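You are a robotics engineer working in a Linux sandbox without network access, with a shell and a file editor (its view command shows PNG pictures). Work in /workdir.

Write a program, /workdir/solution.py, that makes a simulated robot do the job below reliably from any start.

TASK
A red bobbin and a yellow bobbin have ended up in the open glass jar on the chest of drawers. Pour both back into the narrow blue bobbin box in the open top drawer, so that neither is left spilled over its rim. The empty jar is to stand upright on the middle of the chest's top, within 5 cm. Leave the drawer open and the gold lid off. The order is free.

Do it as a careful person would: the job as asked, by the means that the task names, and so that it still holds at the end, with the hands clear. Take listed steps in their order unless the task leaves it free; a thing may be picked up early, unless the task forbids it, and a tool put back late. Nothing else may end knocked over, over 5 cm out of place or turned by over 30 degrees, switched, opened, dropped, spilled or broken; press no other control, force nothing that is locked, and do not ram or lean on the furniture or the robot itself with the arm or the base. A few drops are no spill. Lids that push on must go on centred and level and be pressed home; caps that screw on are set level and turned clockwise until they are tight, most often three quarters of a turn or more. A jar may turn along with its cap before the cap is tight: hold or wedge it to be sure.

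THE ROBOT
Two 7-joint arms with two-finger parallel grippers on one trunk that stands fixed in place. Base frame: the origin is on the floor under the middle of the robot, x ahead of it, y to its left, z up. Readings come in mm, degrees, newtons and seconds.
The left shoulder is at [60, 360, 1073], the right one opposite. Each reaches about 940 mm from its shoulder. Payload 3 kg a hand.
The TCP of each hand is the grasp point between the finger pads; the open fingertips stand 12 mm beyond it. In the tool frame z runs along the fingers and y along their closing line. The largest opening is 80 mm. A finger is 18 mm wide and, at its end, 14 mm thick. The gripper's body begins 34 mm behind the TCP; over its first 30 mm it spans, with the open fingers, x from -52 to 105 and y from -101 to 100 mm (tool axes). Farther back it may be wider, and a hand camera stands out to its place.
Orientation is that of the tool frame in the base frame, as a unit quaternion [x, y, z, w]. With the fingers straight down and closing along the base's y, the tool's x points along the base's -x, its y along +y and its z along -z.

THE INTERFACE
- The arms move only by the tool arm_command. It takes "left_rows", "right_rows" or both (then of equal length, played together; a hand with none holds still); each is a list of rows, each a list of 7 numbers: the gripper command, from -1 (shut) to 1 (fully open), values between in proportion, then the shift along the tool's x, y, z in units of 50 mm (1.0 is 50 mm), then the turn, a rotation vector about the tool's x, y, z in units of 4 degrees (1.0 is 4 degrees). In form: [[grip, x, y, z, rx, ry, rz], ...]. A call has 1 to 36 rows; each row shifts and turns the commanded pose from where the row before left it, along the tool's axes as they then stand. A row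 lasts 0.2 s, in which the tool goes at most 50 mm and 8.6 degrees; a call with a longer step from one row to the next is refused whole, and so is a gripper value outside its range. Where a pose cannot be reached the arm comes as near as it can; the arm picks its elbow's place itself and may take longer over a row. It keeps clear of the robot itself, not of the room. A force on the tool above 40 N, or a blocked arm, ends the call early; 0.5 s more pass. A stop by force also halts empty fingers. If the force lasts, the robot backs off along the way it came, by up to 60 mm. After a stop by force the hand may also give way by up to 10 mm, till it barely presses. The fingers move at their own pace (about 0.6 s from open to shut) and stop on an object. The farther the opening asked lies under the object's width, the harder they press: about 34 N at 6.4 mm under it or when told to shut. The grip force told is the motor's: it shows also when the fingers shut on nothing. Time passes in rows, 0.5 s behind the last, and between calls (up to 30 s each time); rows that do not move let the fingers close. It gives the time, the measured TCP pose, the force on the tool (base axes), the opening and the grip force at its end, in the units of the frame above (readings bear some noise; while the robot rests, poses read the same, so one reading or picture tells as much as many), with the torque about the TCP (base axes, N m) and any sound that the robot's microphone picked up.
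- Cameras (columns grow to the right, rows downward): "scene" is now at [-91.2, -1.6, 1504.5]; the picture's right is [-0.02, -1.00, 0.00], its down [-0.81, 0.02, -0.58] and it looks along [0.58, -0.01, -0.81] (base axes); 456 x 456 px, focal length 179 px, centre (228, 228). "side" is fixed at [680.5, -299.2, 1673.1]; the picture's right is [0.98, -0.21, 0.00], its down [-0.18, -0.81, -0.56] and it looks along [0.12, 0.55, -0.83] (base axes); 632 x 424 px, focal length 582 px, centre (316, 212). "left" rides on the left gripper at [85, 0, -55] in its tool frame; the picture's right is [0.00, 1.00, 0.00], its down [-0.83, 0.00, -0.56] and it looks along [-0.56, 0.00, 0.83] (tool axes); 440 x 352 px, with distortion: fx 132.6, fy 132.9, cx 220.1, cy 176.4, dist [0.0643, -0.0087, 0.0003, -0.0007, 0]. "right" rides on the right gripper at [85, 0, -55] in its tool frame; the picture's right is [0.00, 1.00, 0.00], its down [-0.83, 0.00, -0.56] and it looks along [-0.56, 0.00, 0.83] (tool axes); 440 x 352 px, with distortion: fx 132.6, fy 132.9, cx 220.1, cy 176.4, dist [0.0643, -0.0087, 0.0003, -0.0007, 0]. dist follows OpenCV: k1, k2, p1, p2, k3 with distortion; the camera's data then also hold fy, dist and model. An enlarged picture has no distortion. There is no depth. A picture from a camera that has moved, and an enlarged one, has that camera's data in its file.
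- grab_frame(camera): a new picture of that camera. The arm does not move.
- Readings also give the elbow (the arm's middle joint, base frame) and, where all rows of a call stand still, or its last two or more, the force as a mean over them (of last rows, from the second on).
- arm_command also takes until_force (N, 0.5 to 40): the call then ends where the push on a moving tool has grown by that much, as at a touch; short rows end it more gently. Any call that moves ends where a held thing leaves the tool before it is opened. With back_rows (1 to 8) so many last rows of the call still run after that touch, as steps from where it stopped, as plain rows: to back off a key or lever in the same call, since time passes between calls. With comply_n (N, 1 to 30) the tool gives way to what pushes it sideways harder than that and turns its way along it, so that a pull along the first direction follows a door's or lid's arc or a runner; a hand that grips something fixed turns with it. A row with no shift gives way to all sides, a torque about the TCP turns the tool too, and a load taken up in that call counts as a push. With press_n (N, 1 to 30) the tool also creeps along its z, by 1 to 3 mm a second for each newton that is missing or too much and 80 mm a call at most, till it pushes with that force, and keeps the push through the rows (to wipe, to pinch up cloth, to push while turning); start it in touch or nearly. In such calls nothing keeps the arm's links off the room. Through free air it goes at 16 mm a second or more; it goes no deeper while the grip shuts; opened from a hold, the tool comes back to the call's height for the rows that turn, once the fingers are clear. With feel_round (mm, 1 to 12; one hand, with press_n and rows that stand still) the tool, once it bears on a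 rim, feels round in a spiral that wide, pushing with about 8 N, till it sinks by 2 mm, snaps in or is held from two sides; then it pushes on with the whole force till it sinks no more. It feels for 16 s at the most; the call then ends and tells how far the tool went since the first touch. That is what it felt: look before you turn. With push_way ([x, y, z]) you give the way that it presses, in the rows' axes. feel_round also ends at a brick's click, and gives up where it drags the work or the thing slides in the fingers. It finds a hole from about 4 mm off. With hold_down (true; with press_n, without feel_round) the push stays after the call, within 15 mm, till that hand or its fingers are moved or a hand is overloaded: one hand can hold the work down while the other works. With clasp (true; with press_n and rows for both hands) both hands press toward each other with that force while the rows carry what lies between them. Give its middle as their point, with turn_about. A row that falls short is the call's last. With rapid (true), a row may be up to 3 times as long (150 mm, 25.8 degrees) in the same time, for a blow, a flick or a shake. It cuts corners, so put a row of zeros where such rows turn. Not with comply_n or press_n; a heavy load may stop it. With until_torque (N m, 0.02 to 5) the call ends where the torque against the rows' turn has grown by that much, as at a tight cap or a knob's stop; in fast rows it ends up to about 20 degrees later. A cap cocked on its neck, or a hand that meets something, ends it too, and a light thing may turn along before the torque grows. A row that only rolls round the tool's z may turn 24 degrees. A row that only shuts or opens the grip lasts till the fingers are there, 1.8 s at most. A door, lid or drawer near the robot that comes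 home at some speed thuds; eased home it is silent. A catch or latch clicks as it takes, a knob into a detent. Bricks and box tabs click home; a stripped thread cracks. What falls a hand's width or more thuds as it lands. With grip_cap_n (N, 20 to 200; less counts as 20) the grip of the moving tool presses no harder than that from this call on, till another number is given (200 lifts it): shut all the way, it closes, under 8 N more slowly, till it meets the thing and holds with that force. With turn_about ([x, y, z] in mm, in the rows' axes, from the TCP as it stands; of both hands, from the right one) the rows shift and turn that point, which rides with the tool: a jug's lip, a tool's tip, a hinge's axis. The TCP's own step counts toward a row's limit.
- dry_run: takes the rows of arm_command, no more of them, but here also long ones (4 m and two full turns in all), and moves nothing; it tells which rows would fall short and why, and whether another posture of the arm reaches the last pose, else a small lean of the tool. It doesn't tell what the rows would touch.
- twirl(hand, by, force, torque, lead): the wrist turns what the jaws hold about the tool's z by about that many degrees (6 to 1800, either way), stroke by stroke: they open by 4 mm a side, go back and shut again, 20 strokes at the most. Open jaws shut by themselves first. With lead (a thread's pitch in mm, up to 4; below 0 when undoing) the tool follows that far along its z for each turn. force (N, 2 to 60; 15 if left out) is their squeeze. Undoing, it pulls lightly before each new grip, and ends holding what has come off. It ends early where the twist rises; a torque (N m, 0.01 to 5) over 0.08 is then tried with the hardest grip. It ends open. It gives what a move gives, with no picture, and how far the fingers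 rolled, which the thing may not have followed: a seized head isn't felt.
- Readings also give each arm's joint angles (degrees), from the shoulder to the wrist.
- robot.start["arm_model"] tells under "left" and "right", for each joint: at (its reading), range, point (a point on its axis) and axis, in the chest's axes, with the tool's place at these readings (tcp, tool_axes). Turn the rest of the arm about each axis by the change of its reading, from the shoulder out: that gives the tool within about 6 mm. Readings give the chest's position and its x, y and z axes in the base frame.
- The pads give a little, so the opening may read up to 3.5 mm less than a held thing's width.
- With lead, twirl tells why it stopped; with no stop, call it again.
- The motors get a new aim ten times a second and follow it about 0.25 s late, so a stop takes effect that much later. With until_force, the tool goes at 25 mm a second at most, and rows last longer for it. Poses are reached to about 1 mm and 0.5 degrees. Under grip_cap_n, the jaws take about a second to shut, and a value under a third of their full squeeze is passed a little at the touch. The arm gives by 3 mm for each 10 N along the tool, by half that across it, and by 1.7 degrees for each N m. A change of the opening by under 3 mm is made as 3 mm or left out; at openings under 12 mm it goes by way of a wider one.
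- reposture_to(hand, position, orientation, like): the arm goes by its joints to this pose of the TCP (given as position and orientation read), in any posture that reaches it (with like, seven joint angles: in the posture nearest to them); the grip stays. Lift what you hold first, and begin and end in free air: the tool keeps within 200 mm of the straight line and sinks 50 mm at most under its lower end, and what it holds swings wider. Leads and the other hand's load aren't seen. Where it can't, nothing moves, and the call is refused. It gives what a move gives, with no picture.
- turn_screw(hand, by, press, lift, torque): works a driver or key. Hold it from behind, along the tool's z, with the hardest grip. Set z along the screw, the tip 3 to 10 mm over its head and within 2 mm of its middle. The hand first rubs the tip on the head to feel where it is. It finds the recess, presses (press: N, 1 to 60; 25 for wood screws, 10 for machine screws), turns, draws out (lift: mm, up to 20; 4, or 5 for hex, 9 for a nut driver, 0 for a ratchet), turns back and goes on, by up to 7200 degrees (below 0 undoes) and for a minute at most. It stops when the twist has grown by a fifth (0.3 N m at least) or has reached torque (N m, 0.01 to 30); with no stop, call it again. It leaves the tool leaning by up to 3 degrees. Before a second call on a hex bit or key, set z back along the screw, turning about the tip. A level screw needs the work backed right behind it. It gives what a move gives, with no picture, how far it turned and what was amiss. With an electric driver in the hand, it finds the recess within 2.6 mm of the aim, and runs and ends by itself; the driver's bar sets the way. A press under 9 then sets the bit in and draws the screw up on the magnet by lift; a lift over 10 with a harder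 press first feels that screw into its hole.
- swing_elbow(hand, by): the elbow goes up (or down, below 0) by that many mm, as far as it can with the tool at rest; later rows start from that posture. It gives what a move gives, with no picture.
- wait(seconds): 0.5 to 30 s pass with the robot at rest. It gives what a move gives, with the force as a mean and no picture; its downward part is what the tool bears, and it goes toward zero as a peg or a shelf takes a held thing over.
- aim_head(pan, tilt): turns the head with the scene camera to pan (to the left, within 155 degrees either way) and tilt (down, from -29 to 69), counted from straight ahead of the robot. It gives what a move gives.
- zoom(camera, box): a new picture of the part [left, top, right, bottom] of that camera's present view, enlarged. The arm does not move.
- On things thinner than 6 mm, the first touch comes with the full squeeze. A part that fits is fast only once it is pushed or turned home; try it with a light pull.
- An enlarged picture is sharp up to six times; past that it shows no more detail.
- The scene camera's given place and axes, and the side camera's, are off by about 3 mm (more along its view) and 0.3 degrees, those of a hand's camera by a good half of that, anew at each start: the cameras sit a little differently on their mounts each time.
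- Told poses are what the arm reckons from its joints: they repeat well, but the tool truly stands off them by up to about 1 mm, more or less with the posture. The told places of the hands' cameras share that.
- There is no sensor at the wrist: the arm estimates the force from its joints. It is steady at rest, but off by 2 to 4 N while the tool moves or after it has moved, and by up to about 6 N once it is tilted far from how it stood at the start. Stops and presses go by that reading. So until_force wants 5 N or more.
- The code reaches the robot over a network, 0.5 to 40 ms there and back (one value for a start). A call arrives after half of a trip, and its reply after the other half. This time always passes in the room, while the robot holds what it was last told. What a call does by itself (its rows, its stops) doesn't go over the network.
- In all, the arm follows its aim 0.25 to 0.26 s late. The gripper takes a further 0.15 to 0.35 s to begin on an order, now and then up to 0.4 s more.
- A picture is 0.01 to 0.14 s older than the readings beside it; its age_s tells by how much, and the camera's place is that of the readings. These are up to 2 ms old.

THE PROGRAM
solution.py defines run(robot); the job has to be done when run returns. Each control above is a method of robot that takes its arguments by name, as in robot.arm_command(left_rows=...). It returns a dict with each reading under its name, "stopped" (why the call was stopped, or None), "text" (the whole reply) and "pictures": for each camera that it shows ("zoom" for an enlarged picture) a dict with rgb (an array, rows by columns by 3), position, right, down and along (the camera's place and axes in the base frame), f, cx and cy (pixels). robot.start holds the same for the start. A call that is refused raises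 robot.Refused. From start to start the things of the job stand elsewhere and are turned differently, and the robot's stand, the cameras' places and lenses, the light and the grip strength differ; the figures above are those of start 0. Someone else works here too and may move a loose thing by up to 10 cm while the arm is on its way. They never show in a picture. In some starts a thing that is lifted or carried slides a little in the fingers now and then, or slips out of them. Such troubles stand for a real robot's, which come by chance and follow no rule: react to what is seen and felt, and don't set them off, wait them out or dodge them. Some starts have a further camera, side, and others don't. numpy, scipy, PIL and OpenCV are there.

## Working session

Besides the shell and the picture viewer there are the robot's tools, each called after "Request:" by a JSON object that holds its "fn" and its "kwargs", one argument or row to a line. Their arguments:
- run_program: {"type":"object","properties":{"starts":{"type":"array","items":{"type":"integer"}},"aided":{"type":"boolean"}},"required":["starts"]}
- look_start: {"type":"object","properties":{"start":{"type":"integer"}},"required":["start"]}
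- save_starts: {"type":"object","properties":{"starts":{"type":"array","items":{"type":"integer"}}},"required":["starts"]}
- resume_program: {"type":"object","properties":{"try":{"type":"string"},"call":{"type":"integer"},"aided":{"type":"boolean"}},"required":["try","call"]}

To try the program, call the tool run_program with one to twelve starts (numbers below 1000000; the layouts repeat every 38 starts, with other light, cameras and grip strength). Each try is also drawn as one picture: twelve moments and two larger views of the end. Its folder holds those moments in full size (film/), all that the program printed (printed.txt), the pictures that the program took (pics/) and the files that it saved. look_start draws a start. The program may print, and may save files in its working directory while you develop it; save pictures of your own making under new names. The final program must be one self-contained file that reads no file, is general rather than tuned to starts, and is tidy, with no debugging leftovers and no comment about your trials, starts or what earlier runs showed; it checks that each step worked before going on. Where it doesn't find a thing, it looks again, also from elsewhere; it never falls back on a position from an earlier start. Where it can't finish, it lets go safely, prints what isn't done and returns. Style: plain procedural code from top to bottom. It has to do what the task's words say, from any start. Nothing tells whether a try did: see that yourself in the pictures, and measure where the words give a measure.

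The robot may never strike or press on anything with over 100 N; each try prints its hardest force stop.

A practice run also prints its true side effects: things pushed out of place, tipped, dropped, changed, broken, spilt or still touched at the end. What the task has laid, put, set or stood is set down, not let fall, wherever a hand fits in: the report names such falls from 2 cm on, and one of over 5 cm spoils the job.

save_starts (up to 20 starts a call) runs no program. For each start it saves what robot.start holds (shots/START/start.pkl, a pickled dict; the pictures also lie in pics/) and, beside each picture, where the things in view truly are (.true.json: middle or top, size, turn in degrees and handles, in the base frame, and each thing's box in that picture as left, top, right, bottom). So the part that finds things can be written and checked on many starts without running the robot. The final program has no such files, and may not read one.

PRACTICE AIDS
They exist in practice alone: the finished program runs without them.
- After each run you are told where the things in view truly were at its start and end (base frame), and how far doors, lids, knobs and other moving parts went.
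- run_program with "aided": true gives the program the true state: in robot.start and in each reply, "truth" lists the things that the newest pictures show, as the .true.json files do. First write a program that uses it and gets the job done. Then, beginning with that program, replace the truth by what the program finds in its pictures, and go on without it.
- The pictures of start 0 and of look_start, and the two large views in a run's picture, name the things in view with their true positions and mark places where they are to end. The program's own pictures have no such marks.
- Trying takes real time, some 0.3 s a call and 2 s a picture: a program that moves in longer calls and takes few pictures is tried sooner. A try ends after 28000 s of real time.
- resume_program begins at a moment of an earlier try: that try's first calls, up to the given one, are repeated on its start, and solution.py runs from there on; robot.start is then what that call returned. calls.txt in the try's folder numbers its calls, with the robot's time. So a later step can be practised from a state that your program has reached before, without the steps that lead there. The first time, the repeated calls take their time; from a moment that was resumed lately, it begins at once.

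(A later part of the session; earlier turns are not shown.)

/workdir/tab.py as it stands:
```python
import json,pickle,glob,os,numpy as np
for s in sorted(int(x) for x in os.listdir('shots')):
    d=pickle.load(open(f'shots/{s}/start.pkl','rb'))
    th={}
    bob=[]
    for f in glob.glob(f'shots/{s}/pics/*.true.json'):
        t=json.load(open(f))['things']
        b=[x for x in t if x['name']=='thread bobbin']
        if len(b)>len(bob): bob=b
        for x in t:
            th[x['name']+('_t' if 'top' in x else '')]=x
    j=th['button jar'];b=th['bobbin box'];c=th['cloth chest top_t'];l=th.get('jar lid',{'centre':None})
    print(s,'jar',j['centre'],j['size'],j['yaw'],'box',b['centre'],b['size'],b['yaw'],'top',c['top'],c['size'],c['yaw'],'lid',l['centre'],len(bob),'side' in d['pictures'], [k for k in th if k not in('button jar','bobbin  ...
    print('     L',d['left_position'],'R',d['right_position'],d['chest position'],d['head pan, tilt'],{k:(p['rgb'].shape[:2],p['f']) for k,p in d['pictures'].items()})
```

```bash
cd /workdir; cat parts/c_plan.py parts/e_move.py parts/z_aided.py; cat dev.py mont.py
```

```text
# ---------------------------------------------------------------- planning the pour
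# The jar's state is a row (lip x, y, z, heading, tilt, roll): the lip is the lowest point of the
# mouth, the heading is the way it pours, and the roll turns the hand about the jar's axis.

POUR_TILTS = (90.0, 100.0, 110.0, 120.0, 130.0, 142.0)
# Where the jar is turned to its heading and the elbow is set: in free air, well out from the shoulder.
STATION, STATION_TILT = np.array([690.0, 300.0, 940.0]), 75.0
# The arm's postures there for a heading of 90, from elbow up to elbow well in.
ELBOW_UP = np.array([41.0, 25, -38, 108, 17, 53, -94])
ELBOW_IN = np.array([75.0, 78, -92, 103, 78, 88, -124])


def jar_pose(state):
    state = np.asarray(state, float)
    heading, tilt, roll = state[..., 3], state[..., 4], state[..., 5]
    return state[..., :3] - NECK_RADIUS * turn(heading, tilt)[..., 0], turn(heading, tilt, roll)


def blend(states, counts):
    """The states on straight lines between the given ones, so many on each line, without the first."""
    return [a + (b - a) * k / n for a, b, n in zip(states, states[1:], counts) for k in range(1, n + 1)]


def pour_states(choice, chest, box):
    """For rows of the pour's free numbers: the states of the way into the drawer, and of the pour."""
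    heading, roll_0, roll_1, along_0, across_0, along_1, across_1, z_mid, z_early, z_late, back, _ = choice.T
    same = np.ones(len(choice))
    pour = []
    for tilt in POUR_TILTS:
        share = np.interp(tilt, [95, 125], [0, 1])
        z = z_mid + z_early * np.interp(tilt, [90, 120], [1, 0]) + z_late * np.interp(tilt, [125, 142], [0, 1])
        lip = to_base(box, np.c_[along_0 + (along_1 - along_0) * share, across_0 + (across_1 - across_0) * share, z])
        roll = roll_0 + (roll_1 - roll_0) * (tilt - POUR_TILTS[0]) / np.ptp(POUR_TILTS)
        pour.append(np.c_[lip, heading, tilt * same, roll])
    low = np.c_[pour[0][:, :3] - np.outer(back, turn(chest[2])[:, 0]) + 30 * UP, heading, 85 * same, roll_0]
    high = np.c_[low[:, :2], STATION[2] * same, heading, STATION_TILT * same, 0 * same]
    return [np.c_[np.outer(same, STATION), high[:, 3:]], high, low], pour


def station_posture(choice, arm, hold, station):
    """The joint angles at the station with the elbow as far in as each choice wants it."""
    joints = ELBOW_UP + np.outer(choice[:, -1], ELBOW_IN - ELBOW_UP)
    joints[:, 6] += choice[:, 0] - 90
    return arm_follow(arm, joints, tool_for(jar_pose(station), hold), rounds=3)


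def pour_margins(choice, arm, hold, chest, box):
    """The least gaps and joint margin of each choice, and how far inside the box the bobbins land."""
    way_in, pour = pour_states(choice, chest, box)
    joints, gaps = station_posture(choice, arm, hold, way_in[0]), []
    for state in blend(way_in + pour[:1], [3, 6, 2]) + pour[1:]:
        tool = tool_for(jar_pose(state), hold)
        joints = arm_follow(arm, joints, tool)
        gaps.append(arm_gaps(arm, joints, tool, hold, chest, box))
    inside = []
    for state in pour[2:]:
        for ahead in (2, 24):
            spot = from_base(box, state[:, :3] + ahead * turn(state[:, 3])[:, :, 0])
            inside.append((BOX_IN - np.abs(spot[:, :2])).min(1))
    return (*np.min(gaps, 0), np.min(inside, 0))


def plan_pour(arm, hold, chest, box):
    """Search for the pour with the lip lowest and best inside the box that keeps the arm clear."""
    def cost(choices):
        choice = choices.T
        furniture, low, joint, inside = pour_margins(choice, arm, hold, chest, box)
        lacks = [(22 - furniture) / 4, 10 - furniture, (5 - low) * 1.5, (16 - joint) / 3, (23 - inside) / 4, 11 - inside]
        height = choice[:, 7] - BOX_FLOOR_Z + 0.3 * choice[:, 8] + 0.3 * choice[:, 9]
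        travel = np.abs(choice[:, 1] - choice[:, 2]) + np.hypot(*(choice[:, 3:5] - choice[:, 5:7]).T)
        return sum(np.maximum(lack, 0) ** 2 for lack in lacks) + height / 2.5 + travel / 50

    bounds = [(-70, 70), (-70, 70), (-42, 42), (-17, 17), (-42, 42), (-17, 17),
              (BOX_FLOOR_Z + 8, BOX_FLOOR_Z + 35), (0, 25), (0, 20), (-30, 90), (0, 1)]
    found = [differential_evolution(cost, [headings] + bounds, strategy=STRAT, popsize=POP, maxiter=IT, tol=0,
                                    mutation=(0.4, 0.9), recombination=0.9, polish=False, vectorized=True,
                                    updating="deferred", seed=SEED)
             for headings in ((45, 110), (110, 190), (190, 290))]
    if DEBUG: print([round(f.fun,1) for f in found])
    return min(found, key=lambda result: result.fun).x


# ---------------------------------------------------------------- moving

OPEN, SHUT = 1.0, -1.0


def tool_pose(reading, hand="left"):
    return np.array(reading[hand + "_position"], float), Rotation.from_quat(reading[hand + "_orientation"]).as_matrix()


def rows_through(pose, poses, grip, step, spin):
    """Rows that lead from a pose through others, at most step mm and spin degrees a row."""
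    rows = []
    for goal in poses:
        shift, twist = goal[0] - pose[0], Rotation.from_matrix(pose[1].T @ goal[1]).as_rotvec(degrees=True)
        count = int(max(1, np.ceil(np.linalg.norm(shift) / step - 0.1), np.ceil(np.linalg.norm(twist) / spin - 0.1)))
        for k in range(count):
            axes = pose[1] @ Rotation.from_rotvec(twist * k / count, degrees=True).as_matrix()
            rows.append([grip, *(shift @ axes / count / 50).tolist(), *(twist / count / 4).tolist()])
        pose = goal
    return rows


def move(robot, reading, poses, grip, step=35.0, spin=6.0, hand="left", **options):
    """Move the tool through the poses and give the last reading; a stop ends the move."""
    rows = rows_through(tool_pose(reading, hand), poses, grip, step, spin)
    for first in range(0, len(rows), 36):
        reading = robot.arm_command(**{hand + "_rows": rows[first:first + 36]}, **options)
        if reading["stopped"]:
            break
    return reading


def carry(robot, reading, hold, states, **pace):
    """Move the held jar from the first of the states through the others."""
    counts = [int(1 + np.abs(b - a)[3:].max() // 10) for a, b in zip(states, states[1:])]
    return move(robot, reading, [tool_for(jar_pose(state), hold) for state in blend(states, counts)], SHUT, **pace)


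def take_posture(robot, pose, joints):
    return robot.reposture_to(hand="left", position=pose[0].tolist(),
                              orientation=Rotation.from_matrix(pose[1]).as_quat().tolist(), like=list(map(float, joints)))


def swing_to(robot, reading, pose, joints):
    """Take another posture at a pose, in steps so that the tool stays near it."""
    now = np.array(reading["left_joint angles"])
    for between in blend([now, joints], [int(1 + np.abs(joints - now).max() // 25)]):
        reading = take_posture(robot, pose, between)
    return reading


POP,IT,SEED,STRAT=10,50,0,'randtobest1bin';DEBUG=True
np.set_printoptions(precision=1,suppress=True,linewidth=200)
def hold_for(a):
    R0=turn(0,90+a,180)
    gh=max(52*np.cos(np.radians(a))-50*np.sin(np.radians(a))+5,40)
    t=np.array([-5,0,gh-93])
    return (-R0.T@t,R0.T)
def run(robot):
    r=robot.start;arm=arm_model(r)
    def tr(r):
        return {x['name']+('_t' if 'top' in x else ''):x for x in r['truth']}
    t=tr(r)
    chest=np.r_[t['cloth chest top_t']['top'][:2],0];box=np.r_[t['bobbin box']['centre'][:2],t['bobbin box']['yaw']]
    def log(n):
        snd=[l for l in r['text'].split('\n') if not l.startswith(('left','right','time','chest','head'))]
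        print(n,r['time'],r['stopped'],np.array(r['left_joint angles']),r['left_force'],r['left_opening'],r['left_finger_force'],snd)
    def look(n):
        nonlocal t
        z=robot.grab_frame(camera='left');t.update(tr(z));T=tool_pose(r);M=jar_at(T,hold)
        b=np.r_[t['bobbin box']['centre'][:2],t['bobbin box']['yaw']]
        print('   ',n,'jar',(np.array(t['button jar']['centre'])-M[0])@M[1]+[0,0,46.5],t['button jar']['tilt'],'box',b,[(((np.array(x['centre'])-M[0])@M[1]).round() if x['centre'][2]>655 else ('B',(from_base(b,x['centre'])).round()),x['tilt']) for x in z['truth'] if x['name']=='thread bobbin'])
    hold=hold_for(4)
    x=plan_pour(arm,hold,chest,box)[None];print(x,np.ravel(pour_margins(x,arm,hold,chest,box)))
    r=move(robot,r,[(np.array([380,-420,1200.]),tool_pose(r,'right')[1])],OPEN,step=45,hand='right')
    beta=30;d=turn(beta)[:,0]
    J=np.r_[t['button jar']['centre'][:2],943]
    S0=np.r_[J+28*d,beta,0,0]
    r=take_posture(robot,tool_for(jar_pose(S0+np.r_[-120*d+60*UP,0,0,0]),hold),[50,30,-10,125,-105,70,-28]);log('pre')
    look('pre');J=np.r_[t['button jar']['centre'][:2],943];S0=np.r_[J+28*d,beta,0,0]
    r=move(robot,r,[tool_for(jar_pose(S0+np.r_[-65*d,0,0,0]),hold)],OPEN);log('near')
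    look('near');J=np.r_[t['button jar']['centre'][:2],943];S0=np.r_[J+28*d,beta,0,0]
    r=move(robot,r,[tool_for(jar_pose(S0),hold)],OPEN,step=10);log('at')
    r=robot.arm_command(left_rows=[[SHUT,0,0,0,0,0,0]]*2);log('shut')
    S1=S0+[0,0,40,0,0,0]
    r=carry(robot,r,hold,[S0,S1],step=10);log('lift');look('lift')
    b2=np.r_[t['bobbin box']['centre'][:2],t['bobbin box']['yaw']]
    if np.abs(b2-box).max()>3: box=b2;x=plan_pour(arm,hold,chest,box)[None];print('replan',x)
    way,pour=[[s[0] for s in L] for L in pour_states(x,chest,box)]
    mid=np.r_[STATION[:2],990,60,45,0]
    r=carry(robot,r,hold,[S1,mid,way[0]]);log('station');q_up=np.array(r['left_joint angles'])
    q=station_posture(x,arm,hold,way[0][None]);T0=tool_for(jar_pose(way[0]),hold)
    r=swing_to(robot,r,T0,q[0]);log('swung');print(q)
    r=carry(robot,r,hold,way);log('low');look('low')
    for st in blend(way+pour[:1],[3,6,2])+pour[1:]: q=arm_follow(arm,q,tool_for(jar_pose(st),hold))
    r=carry(robot,r,hold,way[-1:]+pour[:2],step=12,spin=3);log('100');look('100')
    for k in range(1,5):
        r=carry(robot,r,hold,pour[k:k+2],step=6,spin=1.5);log(POUR_TILTS[k+1]);look(POUR_TILTS[k+1])
    print(q)
    r=carry(robot,r,hold,[pour[-1]]+[s+[0,0,8,0,0,0] for s in pour[-2::-1]],step=12,spin=4);log('back');look('back')
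    r=carry(robot,r,hold,pour[:1]+way[::-1]);log('station')
    r=swing_to(robot,r,T0,q_up)
    G=np.r_[chest[:2]+28*d[:2],943,beta,0,0]
    r=carry(robot,r,hold,[way[0],mid,G+[0,0,40,0,0,0],G+[0,0,10,0,0,0]]);log('over')
    r=carry(robot,r,hold,[G+[0,0,10,0,0,0],G-[0,0,4,0,0,0]],step=2,until_force=6);log('down');look('down')
    r=robot.arm_command(left_rows=[[OPEN,0,0,0,0,0,0]]*2)
    T=tool_pose(r)
    r=move(robot,r,[(T[0]-60*d,T[1]),(T[0]-100*d+80*UP,T[1])],OPEN,step=15);log('end');look('end')
import json,cv2,numpy as np,pickle,glob
def load(f):
    f=f[:-4] if f.endswith('.png') else f
    c=json.load(open(f+'.json'))
    for k in ('position','right','down','along','dist'):
        if k in c: c[k]=np.array(c[k],float)
    c['rgb']=cv2.imread(f+'.png')[:,:,::-1].copy()
    return c
def proj(c,P):
    d=np.asarray(P,float)-c['position']
    z=d@c['along'];x=d@c['right']/z;y=d@c['down']/z
    if 'dist' in c:
        k1,k2,p1,p2,k3=c['dist'];r2=x*x+y*y;s=1+k1*r2+k2*r2*r2+k3*r2**3
        x,y=x*s+2*p1*x*y+p2*(r2+2*x*x),y*s+p1*(r2+2*y*y)+2*p2*x*y
    return np.stack([c['cx']+c['f']*x,c['cy']+c.get('fy',c['f'])*y],-1)
def ray(c,uv):
    uv=np.asarray(uv,float).reshape(-1,2)
    K=np.array([[c['f'],0,c['cx']],[0,c.get('fy',c['f']),c['cy']],[0,0,1]])
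    n=cv2.undistortPoints(uv[:,None],K,c.get('dist')).reshape(-1,2)
    return n[:,:1]*c['right']+n[:,1:]*c['down']+c['along']
def hit(c,uv,val,ax=2):
    d=ray(c,uv);t=(val-c['position'][ax])/d[:,ax]
    return c['position']+d*t[:,None]
def big(c,s):
    return cv2.resize(c['rgb'][:,:,::-1],None,fx=s,fy=s,interpolation=cv2.INTER_CUBIC)
def line(im,c,P,s,col=(0,255,0),closed=False):
    uv=proj(c,P)*s
    cv2.polylines(im,[np.round((uv-0.5)*16).astype(np.int32)],closed,col,1,cv2.LINE_AA,4)
def circ(cx,cy,z,r,n=72):
    a=np.linspace(0,2*np.pi,n)
    return np.stack([cx+r*np.cos(a),cy+r*np.sin(a),np.full(n,z)],1)
def truth(s):
    th={}
    for f in glob.glob(f'shots/{s}/pics/*.true.json'):
        for x in json.load(open(f))['things']:
            th[x['name']+('_t' if 'top' in x else '')]=x
    return th
import sys,cv2,numpy as np
def mont(files,cols,out,scale=1.0,labels=None):
    ims=[cv2.imread(f) if isinstance(f,str) else f for f in files]
    h=max(i.shape[0] for i in ims);w=max(i.shape[1] for i in ims)
    rows=(len(ims)+cols-1)//cols
    M=np.zeros((rows*h,cols*w,3),np.uint8)
    for k,i in enumerate(ims):
        r,c=divmod(k,cols)
        M[r*h:r*h+i.shape[0],c*w:c*w+i.shape[1]]=i
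        if labels: cv2.putText(M,str(labels[k]),(c*w+4,r*h+16),0,0.55,(0,255,255),2)
    if scale!=1: M=cv2.resize(M,None,fx=scale,fy=scale,interpolation=cv2.INTER_AREA if scale<1 else cv2.INTER_CUBIC)
    cv2.imwrite(out,M)
if __name__=='__main__':
    out=sys.argv[1];cols=int(sys.argv[2]);sc=float(sys.argv[3]);fs=sys.argv[4:]
    mont(fs,cols,out,sc,[f.split('/')[-1][:-4] for f in fs])
```

```bash
cd /workdir; sed -i 's/^def run(robot):/LOG=open("log.txt","w")\nimport builtins\ndef print(*a): builtins.print(*a,file=LOG,flush=True)\ndef run(robot):/' parts/z_aided.py; cat parts/a_head.py parts/b_geom.py parts/c_plan.py parts/e_move.py parts/z_aided.py > solution.py; python tab.py | head -50
```

```text
0 jar [700.0, 108.0, 896.0] [72.0, 72.0, 93.0] -90.0 box [568.0, 292.0, 643.0] [115.0, 62.0, 16.0] 93.0 top [798.0, 270.0, 850.0] [688.0, 408.0] -90.0 lid [800.0, -12.0, 857.0] 2 True []
     L [444.8, 396.1, 1161.8] R [532.1, -114.9, 1161.4] [0.0, 0.2, 1072.8] [-1.3, 54.3] {'scene': ((456, 456), 179.1), 'right': ((352, 440), 132.6), 'left': ((352, 440), 132.6), 'side': ((424, 632), 582.5)}
1 jar [750.0, 77.0, 896.0] [72.0, 72.0, 93.0] -90.0 box [552.0, 359.0, 643.0] [115.0, 62.0, 16.0] -158.0 top [848.0, 270.0, 850.0] [688.0, 408.0] -90.0 lid [850.0, -43.0, 857.0] 2 True []
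     L [493.7, 427.4, 1153.7] R [539.8, -121.2, 1159.6] [-0.0, -0.0, 1072.9] [14.2, 42.9] {'scene': ((456, 456), 222.0), 'right': ((352, 440), 132.6), 'left': ((352, 440), 132.6), 'side': ((424, 632), 582.5)}
2 jar [700.0, 112.0, 896.0] [72.0, 72.0, 93.0] -90.0 box [503.0, 370.0, 643.0] [115.0, 62.0, 16.0] 23.0 top [798.0, 270.0, 850.0] [688.0, 408.0] -90.0 lid [800.0, -8.0, 857.0] 2 True []
     L [546.1, 395.3, 1163.4] R [546.6, -33.0, 1224.4] [0.1, 0.1, 1072.9] [16.3, 46.4] {'scene': ((456, 456), 180.0), 'right': ((352, 440), 132.6), 'left': ((352, 440), 132.6), 'side': ((424, 632), 541.9)}
3 jar [700.0, 82.0, 896.0] [72.0, 72.0, 93.0] -90.0 box [500.0, 356.0, 643.0] [115.0, 62.0, 16.0] 129.0 top [798.0, 270.0, 850.0] [688.0, 408.0] -90.0 lid [800.0, -38.0, 857.0] 2 True []
     L [411.6, 356.9, 1227.8] R [530.2, -102.4, 1139.1] [0.1, -0.0, 1072.9] [5.6, 46.5] {'scene': ((456, 456), 193.6), 'right': ((352, 440), 132.6), 'left': ((352, 440), 132.6), 'side': ((424, 632), 540.7)}
4 jar [750.0, 118.0, 896.0] [72.0, 72.0, 93.0] -90.0 box [557.0, 351.0, 643.0] [115.0, 62.0, 16.0] -84.0 top [848.0, 270.0, 850.0] [688.0, 408.0] -90.0 lid None 2 True []
     L [525.7, 425.4, 1167.8] R [484.9, -12.3, 1148.4] [0.1, 0.1, 1072.9] [14.8, 51.5] {'scene': ((456, 456), 181.2), 'right': ((352, 440), 132.6), 'left': ((352, 440), 132.6), 'side': ((424, 632), 469.1)}
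5 jar [767.0, 150.0, 896.0] [72.0, 72.0, 93.0] -90.0 box [545.0, 418.0, 643.0] [115.0, 62.0, 16.0] -52.0 top [898.0, 270.0, 850.0] [688.0, 408.0] -90.0 lid None 2 True []
     L [478.6, 378.4, 1128.7] R [484.7, -25.7, 1218.9] [-0.1, -0.0, 1072.9] [12.0, 40.7] {'scene': ((456, 456), 191.3), 'right': ((352, 440), 132.6), 'left': ((352, 440), 132.6), 'side': ((424, 632), 538.1)}
6 jar [780.0, 150.0, 896.0] [72.0, 72.0, 93.0] -90.0 box [561.0, 287.0, 643.0] [115.0, 62.0, 16.0] 7.0 top [848.0, 270.0, 850.0] [688.0, 408.0] -90.0 lid [880.0, 30.0, 857.0] 2 True []
     L [398.8, 356.1, 1151.1] R [538.4, -82.1, 1119.7] [0.0, 0.1, 1073.0] [13.4, 52.6] {'scene': ((456, 456), 180.7), 'right': ((352, 440), 132.6), 'left': ((352, 440), 132.6), 'side': ((424, 632), 582.5)}
7 jar [743.0, 150.0, 896.0] [72.0, 72.0, 93.0] -90.0 box [609.0, 290.0, 643.0] [115.0, 62.0, 16.0] 161.0 top [898.0, 270.0, 850.0] [688.0, 408.0] -90.0 lid [843.0, 30.0, 857.0] 2 True []
     L [423.2, 355.7, 1220.2] R [606.7, -47.1, 1166.4] [-0.1, 0.0, 1073.2] [8.9, 39.0] {'scene': ((456, 456), 187.4), 'right': ((352, 440), 132.6), 'left': ((352, 440), 132.6), 'side': ((424, 632), 582.5)}
8 jar [618.0, 150.0, 896.0] [72.0, 72.0, 93.0] -90.0 box [502.0, 377.0, 643.0] [115.0, 62.0, 16.0] 117.0 top [798.0, 270.0, 850.0] [688.0, 408.0] -90.0 lid [718.0, 30.0, 857.0] 2 True []
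     L [479.4, 403.4, 1220.1] R [624.2, -68.5, 1158.3] [0.0, -0.2, 1073.0] [19.1, 37.4] {'scene': ((456, 456), 210.0), 'right': ((352, 440), 132.6), 'left': ((352, 440), 132.6), 'side': ((424, 632), 582.5)}
9 jar [717.0, 150.0, 896.0] [72.0, 72.0, 93.0] -90.0 box [535.0, 333.0, 643.0] [115.0, 62.0, 16.0] 62.0 top [848.0, 270.0, 850.0] [688.0, 408.0] -90.0 lid [817.0, 30.0, 857.0] 2 True ['second window sash']
     L [487.0, 502.2, 1224.2] R [641.0, -101.7, 1136.8] [-0.1, -0.1, 1072.9] [11.5, 38.2] {'scene': ((456, 456), 224.1), 'right': ((352, 440), 132.6), 'left': ((352, 440), 132.6), 'side': ((424, 632), 555.2)}
10 jar [809.0, 150.0, 896.0] [72.0, 72.0, 93.0] -90.0 box [716.0, 319.0, 643.0] [115.0, 62.0, 16.0] 1.0 top [948.0, 270.0, 850.0] [688.0, 408.0] -90.0 lid None 2 True []
     L [482.7, 317.5, 1225.2] R [554.5, -62.5, 1154.9] [0.1, 0.0, 1072.9] [7.0, 36.4] {'scene': ((456, 456), 182.2), 'right': ((352, 440), 132.6), 'left': ((352, 440), 132.6), 'side': ((424, 632), 582.5)}
11 jar [700.0, 112.0, 896.0] [72.0, 72.0, 93.0] -90.0 box [467.0, 373.0, 643.0] [115.0, 62.0, 16.0] -64.0 top [798.0, 270.0, 850.0] [688.0, 408.0] -90.0 lid [800.0, -8.0, 857.0] 2 True []
     L [435.7, 390.6, 1215.6] R [632.0, -43.9, 1159.2] [-0.1, -0.1, 1073.1] [9.1, 51.0] {'scene': ((456, 456), 174.5), 'right': ((352, 440), 132.6), 'left': ((352, 440), 132.6), 'side': ((424, 632), 565.5)}
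12 jar [619.0, 200.0, 896.0] [72.0, 72.0, 93.0] -90.0 box [463.0, 430.0, 643.0] [115.0, 62.0, 16.0] 64.0 top [798.0, 320.0, 850.0] [688.0, 408.0] -90.0 lid [719.0, 80.0, 857.0] 1 True []
     L [415.5, 408.9, 1199.6] R [484.2, 35.8, 1188.6] [0.0, 0.2, 1073.0] [12.7, 48.8] {'scene': ((456, 456), 179.8), 'right': ((352, 440), 132.6), 'left': ((352, 440), 132.6), 'side': ((424, 632), 445.0)}
13 jar [750.0, 69.0, 896.0] [72.0, 72.0, 93.0] -90.0 box [500.0, 309.0, 643.0] [115.0, 62.0, 16.0] -120.0 top [848.0, 270.0, 850.0] [688.0, 408.0] -90.0 lid [850.0, -51.0, 857.0] 2 True []
     L [507.2, 344.9, 1206.5] R [530.4, -46.6, 1165.7] [-0.1, -0.1, 1073.2] [24.7, 36.3] {'scene': ((456, 456), 175.9), 'right': ((352, 440), 132.6), 'left': ((352, 440), 132.6), 'side': ((424, 632), 502.1)}
14 jar [700.0, 120.0, 896.0] [72.0, 72.0, 93.0] -90.0 box [470.0, 436.0, 643.0] [115.0, 62.0, 16.0] -53.0 top [798.0, 270.0, 850.0] [688.0, 408.0] -90.0 lid [800.0, 0.0, 857.0] 2 True []
     L [356.7, 394.3, 1180.7] R [613.5, -86.3, 1168.5] [-0.0, -0.0, 1073.0] [12.8, 50.9] {'scene': ((456, 456), 235.1), 'right': ((352, 440), 132.6), 'left': ((352, 440), 132.6), 'side': ((424, 632), 582.5)}
15 jar [700.0, 64.0, 896.0] [72.0, 72.0, 93.0] -90.0 box [496.0, 360.0, 643.0] [115.0, 62.0, 16.0] -89.0 top [798.0, 270.0, 850.0] [688.0, 408.0] -90.0 lid [800.0, -56.0, 857.0] 2 True []
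     L [529.5, 437.6, 1153.9] R [540.4, -119.7, 1188.2] [0.0, 0.3, 1073.0] [19.6, 40.0] {'scene': ((456, 456), 176.1), 'right': ((352, 440), 132.6), 'left': ((352, 440), 132.6), 'side': ((424, 632), 582.5)}
16 jar [718.0, 150.0, 896.0] [72.0, 72.0, 93.0] -90.0 box [541.0, 285.0, 643.0] [115.0, 62.0, 16.0] 42.0 top [848.0, 270.0, 850.0] [688.0, 408.0] -90.0 lid None 2 True []
     L [501.8, 481.4, 1167.8] R [482.8, -48.6, 1189.9] [0.0, -0.1, 1072.9] [8.6, 54.4] {'scene': ((456, 456), 170.5), 'right': ((352, 440), 132.6), 'left': ((352, 440), 132.6), 'side': ((424, 632), 582.5)}
17 jar [684.0, 200.0, 896.0] [72.0, 72.0, 93.0] -90.0 box [518.0, 411.0, 643.0] [115.0, 62.0, 16.0] 93.0 top [848.0, 320.0, 850.0] [688.0, 408.0] -90.0 lid [784.0, 80.0, 857.0] 2 True []
     L [429.3, 369.8, 1179.5] R [570.4, -27.9, 1157.1] [0.0, 0.1, 1073.0] [9.2, 44.8] {'scene': ((456, 456), 198.7), 'right': ((352, 440), 132.6), 'left': ((352, 440), 132.6), 'side': ((424, 632), 580.8)}
18 jar [750.0, 94.0, 896.0] [72.0, 72.0, 93.0] -90.0 box [566.0, 350.0, 643.0] [115.0, 62.0, 16.0] 82.0 top [848.0, 270.0, 850.0] [688.0, 408.0] -90.0 lid [850.0, -26.0, 857.0] 1 True []
     L [537.7, 341.5, 1222.8] R [555.0, -81.0, 1119.2] [-0.1, -0.1, 1073.0] [8.2, 39.9] {'scene': ((456, 456), 194.4), 'right': ((352, 440), 132.6), 'left': ((352, 440), 132.6), 'side': ((424, 632), 582.5)}
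19 jar [719.0, 150.0, 896.0] [72.0, 72.0, 93.0] -90.0 box [559.0, 431.0, 643.0] [115.0, 62.0, 16.0] -151.0 top [848.0, 270.0, 850.0] [688.0, 408.0] -90.0 lid [819.0, 30.0, 857.0] 2 True []
     L [393.3, 345.4, 1122.3] R [572.1, -87.6, 1121.2] [-0.0, 0.0, 1073.1] [17.4, 45.2] {'scene': ((456, 456), 204.8), 'right': ((352, 440), 132.6), 'left': ((352, 440), 132.6), 'side': ((424, 632), 516.6)}
20 jar [750.0, 66.0, 896.0] [72.0, 72.0, 93.0] -90.0 box [626.0, 333.0, 643.0] [115.0, 62.0, 16.0] 146.0 top [848.0, 270.0, 850.0] [688.0, 408.0] -90.0 lid [850.0, -54.0, 857.0] 1 True []
     L [530.6, 331.3, 1163.1] R [603.5, -132.4, 1226.2] [0.1, -0.1, 1073.1] [-0.1, 51.3] {'scene': ((456, 456), 183.1), 'right': ((352, 440), 132.6), 'left': ((352, 440), 132.6), 'side': ((424, 632), 582.5)}
21 jar [668.0, 150.0, 896.0] [72.0, 72.0, 93.0] -90.0 box [627.0, 335.0, 643.0] [115.0, 62.0, 16.0] 52.0 top [848.0, 270.0, 850.0] [688.0, 408.0] -90.0 lid [768.0, 30.0, 857.0] 2 True []
     L [467.2, 477.3, 1143.3] R [572.1, -70.6, 1201.0] [-0.0, 0.1, 1072.9] [-1.3, 40.4] {'scene': ((456, 456), 172.7), 'right': ((352, 440), 132.6), 'left': ((352, 440), 132.6), 'side': ((424, 632), 518.7)}
22 jar [789.0, 150.0, 896.0] [72.0, 72.0, 93.0] -90.0 box [528.0, 363.0, 643.0] [115.0, 62.0, 16.0] 43.0 top [848.0, 270.0, 850.0] [688.0, 408.0] -90.0 lid None 2 True []
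     L [510.4, 375.0, 1147.3] R [597.7, -35.2, 1218.0] [-0.1, -0.1, 1072.9] [10.9, 37.6] {'scene': ((456, 456), 211.5), 'right': ((352, 440), 132.6), 'left': ((352, 440), 132.6), 'side': ((424, 632), 582.5)}
23 jar [761.0, 150.0, 896.0] [72.0, 72.0, 93.0] -90.0 box [603.0, 405.0, 643.0] [115.0, 62.0, 16.0] 87.0 top [898.0, 270.0, 850.0] [688.0, 408.0] -90.0 lid None 2 True ['second window handle']
     L [428.9, 408.6, 1220.7] R [514.3, -27.4, 1185.7] [-0.1, -0.1, 1073.0] [21.1, 45.7] {'scene': ((456, 456), 212.6), 'right': ((352, 440), 132.6), 'left': ((352, 440), 132.6), 'side': ((424, 632), 441.6)}
24 jar [717.0, 150.0, 896.0] [72.0, 72.0, 93.0] -90.0 box [560.0, 419.0, 643.0] [115.0, 62.0, 16.0] -96.0 top [848.0, 270.0, 850.0] [688.0, 408.0] -90.0 lid None 2 True []
     L [415.8, 318.8, 1209.3] R [485.0, -18.2, 1214.5] [-0.0, -0.0, 1073.1] [10.3, 45.9] {'scene': ((456, 456), 221.4), 'right': ((352, 440), 132.6), 'left': ((352, 440), 132.6), 'side': ((424, 632), 439.8)}
```

Request:
{"fn": "run_program", "kwargs": {
  "starts": [2,3,4,5,6,7,8,9],
  "aided": true
}}

```text
start 2: the program ran to its end; ended at 84 s after 39 calls; force stops 0; side effects: none; picture: runs/006_start2/film.png
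truly, at the start (base frame, mm): button jar middle [700.0, 112.0, 896.0], turned -90.0 degrees; bobbin box top [503.0, 370.0, 638.0], turned 23.0 degrees; cloth chest top top [798.0, 270.0, 850.0], turned -90.0 degrees; thread bobbin middle [700.0, 125.0, 860.0], turned -90.0 degrees; bobbin box middle [503.0, 370.0, 643.0], turned 23.0 degrees; thread bobbin middle [700.0, 99.0, 860.0], turned -90.0 degrees; jar lid middle [800.0, -8.0, 857.0], turned -90.0 degrees
truly, at the end (base frame, mm): button jar middle [797.0, 270.0, 896.0], turned -90.0 degrees; bobbin box top [503.0, 370.0, 638.0], turned 24.0 degrees; cloth chest top top [798.0, 270.0, 850.0], turned -90.0 degrees; thread bobbin middle [490.0, 347.0, 649.0], turned 132.0 degrees; bobbin box middle [503.0, 370.0, 643.0], turned 24.0 degrees; thread bobbin middle [507.0, 353.0, 645.0], turned 160.0 degrees; jar lid middle [800.0, -8.0, 857.0], turned -90.0 degrees; top cloth chest drawer middle [422.0, 270.0, 684.0], slid to 310.0 (shut 0.0, open 313.0)
truly, parts that move: top cloth chest drawer slides from 0 (shut) to 313 (open) mm: 310 at the start, 310 to 310 on the way, 310 at the end; middle cloth chest drawer slides from 0 (shut) to 313 (open) mm: 0 at the start, 0 to 0 on the way, 0 at the end

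start 3: the program ran to its end; ended at 73 s after 38 calls; force stops 0; side effects: none; picture: runs/006_start3/film.png
truly, at the start (base frame, mm): button jar middle [700.0, 82.0, 896.0], turned -90.0 degrees; bobbin box top [500.0, 356.0, 638.0], turned 129.0 degrees; cloth chest top top [798.0, 270.0, 850.0], turned -90.0 degrees; thread bobbin middle [700.0, 95.0, 860.0], turned -90.0 degrees; bobbin box middle [500.0, 356.0, 643.0], turned 129.0 degrees; thread bobbin middle [700.0, 69.0, 860.0], turned -90.0 degrees; jar lid middle [800.0, -38.0, 857.0], turned -90.0 degrees
truly, at the end (base frame, mm): button jar middle [799.0, 270.0, 896.0], turned -89.0 degrees; bobbin box top [500.0, 356.0, 638.0], turned 129.0 degrees; cloth chest top top [798.0, 270.0, 850.0], turned -90.0 degrees; thread bobbin middle [484.0, 384.0, 649.0], turned 58.0 degrees; bobbin box middle [500.0, 356.0, 643.0], turned 129.0 degrees; thread bobbin middle [464.0, 376.0, 649.0], turned -5.0 degrees; jar lid middle [800.0, -38.0, 857.0], turned -90.0 degrees; top cloth chest drawer middle [423.0, 270.0, 684.0], slid to 310.0 (shut 0.0, open 313.0)
truly, parts that move: top cloth chest drawer slides from 0 (shut) to 313 (open) mm: 310 at the start, 310 to 310 on the way, 310 at the end; middle cloth chest drawer slides from 0 (shut) to 313 (open) mm: 0 at the start, 0 to 0 on the way, 0 at the end

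start 4: the program ran to its end; ended at 73 s after 38 calls; force stops 0; side effects: none; picture: runs/006_start4/film.png
truly, at the start (base frame, mm): button jar middle [750.0, 118.0, 896.0], turned -90.0 degrees; bobbin box top [557.0, 351.0, 638.0], turned -84.0 degrees; cloth chest top top [848.0, 270.0, 850.0], turned -90.0 degrees; thread bobbin middle [750.0, 131.0, 860.0], turned -90.0 degrees; bobbin box middle [557.0, 351.0, 643.0], turned -84.0 degrees; thread bobbin middle [750.0, 105.0, 860.0], turned -90.0 degrees
truly, at the end (base frame, mm): button jar middle [848.0, 270.0, 896.0], turned -90.0 degrees; bobbin box top [557.0, 351.0, 638.0], turned -84.0 degrees; cloth chest top top [848.0, 270.0, 850.0], turned -90.0 degrees; thread bobbin middle [871.0, 277.0, 864.0], turned -62.0 degrees; bobbin box middle [557.0, 351.0, 643.0], turned -84.0 degrees; thread bobbin middle [840.0, 290.0, 864.0], turned 111.0 degrees; jar lid middle [850.0, -2.0, 857.0], turned -90.0 degrees; top cloth chest drawer middle [472.0, 270.0, 684.0], slid to 310.0 (shut 0.0, open 313.0)
truly, parts that move: top cloth chest drawer slides from 0 (shut) to 313 (open) mm: 310 at the start, 310 to 310 on the way, 310 at the end; middle cloth chest drawer slides from 0 (shut) to 313 (open) mm: 0 at the start, 0 to 0 on the way, 0 at the end

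start 5: the program ran to its end; ended at 82 s after 35 calls; force stops 0; side effects: none; picture: runs/006_start5/film.png
truly, at the start (base frame, mm): button jar middle [767.0, 150.0, 896.0], turned -90.0 degrees; bobbin box top [545.0, 418.0, 638.0], turned -52.0 degrees; cloth chest top top [898.0, 270.0, 850.0], turned -90.0 degrees; thread bobbin middle [767.0, 163.0, 860.0], turned -90.0 degrees; bobbin box middle [545.0, 418.0, 643.0], turned -52.0 degrees; thread bobbin middle [767.0, 137.0, 860.0], turned -90.0 degrees
truly, at the end (base frame, mm): button jar middle [898.0, 270.0, 896.0], turned -90.0 degrees; bobbin box top [545.0, 418.0, 638.0], turned -52.0 degrees; cloth chest top top [898.0, 270.0, 850.0], turned -90.0 degrees; thread bobbin middle [535.0, 392.0, 656.0], turned 19.0 degrees; bobbin box middle [545.0, 418.0, 643.0], turned -52.0 degrees; thread bobbin middle [550.0, 403.0, 645.0], turned 155.0 degrees; jar lid middle [867.0, 30.0, 857.0], turned -90.0 degrees; top cloth chest drawer middle [522.0, 270.0, 684.0], slid to 310.0 (shut 0.0, open 313.0)
truly, parts that move: top cloth chest drawer slides from 0 (shut) to 313 (open) mm: 310 at the start, 310 to 310 on the way, 310 at the end; middle cloth chest drawer slides from 0 (shut) to 313 (open) mm: 0 at the start, 0 to 0 on the way, 0 at the end

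start 6: the program ran to its end; ended at 90 s after 41 calls; force stops 0; side effects: none; picture: runs/006_start6/film.png
truly, at the start (base frame, mm): button jar middle [780.0, 150.0, 896.0], turned -90.0 degrees; bobbin box top [561.0, 287.0, 638.0], turned 7.0 degrees; cloth chest top top [848.0, 270.0, 850.0], turned -90.0 degrees; thread bobbin middle [780.0, 163.0, 860.0], turned -90.0 degrees; bobbin box middle [561.0, 287.0, 643.0], turned 7.0 degrees; thread bobbin middle [780.0, 137.0, 860.0], turned -90.0 degrees; jar lid middle [880.0, 30.0, 857.0], turned -90.0 degrees
truly, at the end (base frame, mm): button jar middle [848.0, 270.0, 896.0], turned -90.0 degrees; bobbin box top [561.0, 287.0, 638.0], turned 7.0 degrees; cloth chest top top [848.0, 270.0, 850.0], turned -90.0 degrees; thread bobbin middle [537.0, 269.0, 650.0], turned 130.0 degrees; bobbin box middle [561.0, 287.0, 643.0], turned 7.0 degrees; thread bobbin middle [568.0, 283.0, 650.0], turned -115.0 degrees; jar lid middle [880.0, 30.0, 857.0], turned -90.0 degrees; top cloth chest drawer middle [472.0, 270.0, 684.0], slid to 310.0 (shut 0.0, open 313.0)
truly, parts that move: top cloth chest drawer slides from 0 (shut) to 313 (open) mm: 310 at the start, 310 to 310 on the way, 310 at the end; middle cloth chest drawer slides from 0 (shut) to 313 (open) mm: 0 at the start, 0 to 0 on the way, 0 at the end

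start 7: the program ran to its end; ended at 74 s after 37 calls; force stops 0; side effects: none; picture: runs/006_start7/film.png
truly, at the start (base frame, mm): button jar middle [743.0, 150.0, 896.0], turned -90.0 degrees; bobbin box top [609.0, 290.0, 638.0], turned 161.0 degrees; cloth chest top top [898.0, 270.0, 850.0], turned -90.0 degrees; thread bobbin middle [743.0, 163.0, 860.0], turned -90.0 degrees; bobbin box middle [609.0, 290.0, 643.0], turned 161.0 degrees; thread bobbin middle [743.0, 137.0, 860.0], turned -90.0 degrees; jar lid middle [843.0, 30.0, 857.0], turned -90.0 degrees
truly, at the end (base frame, mm): button jar middle [897.0, 270.0, 896.0], turned -90.0 degrees; bobbin box top [609.0, 290.0, 638.0], turned 161.0 degrees; cloth chest top top [898.0, 270.0, 850.0], turned -90.0 degrees; thread bobbin middle [602.0, 309.0, 650.0], turned -112.0 degrees; bobbin box middle [609.0, 290.0, 643.0], turned 161.0 degrees; thread bobbin middle [579.0, 305.0, 650.0], turned 55.0 degrees; jar lid middle [843.0, 30.0, 857.0], turned -90.0 degrees; top cloth chest drawer middle [523.0, 270.0, 684.0], slid to 310.0 (shut 0.0, open 313.0)
truly, parts that move: top cloth chest drawer slides from 0 (shut) to 313 (open) mm: 310 at the start, 310 to 310 on the way, 310 at the end; middle cloth chest drawer slides from 0 (shut) to 313 (open) mm: 0 at the start, 0 to 0 on the way, 0 at the end

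start 8: the program ran to its end; ended at 74 s after 37 calls; force stops 0; side effects: none; picture: runs/006_start8/film.png
truly, at the start (base frame, mm): button jar middle [618.0, 150.0, 896.0], turned -90.0 degrees; bobbin box top [502.0, 377.0, 638.0], turned 117.0 degrees; cloth chest top top [798.0, 270.0, 850.0], turned -90.0 degrees; thread bobbin middle [618.0, 163.0, 860.0], turned -90.0 degrees; bobbin box middle [502.0, 377.0, 643.0], turned 117.0 degrees; thread bobbin middle [618.0, 137.0, 860.0], turned -90.0 degrees; jar lid middle [718.0, 30.0, 857.0], turned -90.0 degrees
truly, at the end (base frame, mm): button jar middle [797.0, 272.0, 896.0], turned -90.0 degrees; bobbin box top [502.0, 378.0, 638.0], turned 117.0 degrees; cloth chest top top [798.0, 270.0, 850.0], turned -90.0 degrees; thread bobbin middle [502.0, 371.0, 645.0], turned 52.0 degrees; bobbin box middle [502.0, 378.0, 643.0], turned 117.0 degrees; thread bobbin middle [478.0, 410.0, 645.0], turned 54.0 degrees; jar lid middle [718.0, 30.0, 857.0], turned -90.0 degrees; top cloth chest drawer middle [423.0, 270.0, 684.0], slid to 310.0 (shut 0.0, open 313.0)
truly, parts that move: top cloth chest drawer slides from 0 (shut) to 313 (open) mm: 310 at the start, 310 to 310 on the way, 310 at the end; middle cloth chest drawer slides from 0 (shut) to 313 (open) mm: 0 at the start, 0 to 0 on the way, 0 at the end

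start 9: the program ran to its end; ended at 74 s after 39 calls; force stops 0; side effects: none; picture: runs/006_start9/film.png
truly, at the start (base frame, mm): button jar middle [717.0, 150.0, 896.0], turned -90.0 degrees; bobbin box top [535.0, 333.0, 638.0], turned 62.0 degrees; cloth chest top top [848.0, 270.0, 850.0], turned -90.0 degrees; thread bobbin middle [717.0, 163.0, 860.0], turned -90.0 degrees; bobbin box middle [535.0, 333.0, 643.0], turned 62.0 degrees; thread bobbin middle [717.0, 137.0, 860.0], turned -90.0 degrees; jar lid middle [817.0, 30.0, 857.0], turned -90.0 degrees; second window sash middle [543.0, 852.0, 1465.0], turned to 0.0 degrees (shut 0.0, open 80.0)
truly, at the end (base frame, mm): button jar middle [847.0, 271.0, 896.0], turned -90.0 degrees; bobbin box top [535.0, 333.0, 638.0], turned 62.0 degrees; cloth chest top top [848.0, 270.0, 850.0], turned -90.0 degrees; thread bobbin middle [564.0, 356.0, 645.0], turned -172.0 degrees; bobbin box middle [535.0, 333.0, 643.0], turned 62.0 degrees; thread bobbin middle [534.0, 364.0, 645.0], turned -64.0 degrees; jar lid middle [817.0, 30.0, 857.0], turned -90.0 degrees; top cloth chest drawer middle [473.0, 270.0, 684.0], slid to 310.0 (shut 0.0, open 313.0)
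truly, parts that move: second window sash turns from 0 (shut) to 80 (open) degrees: 0 at the start, 0 to 0 on the way, 0 at the end; top cloth chest drawer slides from 0 (shut) to 313 (open) mm: 310 at the start, 310 to 310 on the way, 310 at the end; middle cloth chest drawer slides from 0 (shut) to 313 (open) mm: 0 at the start, 0 to 0 on the way, 0 at the end
```

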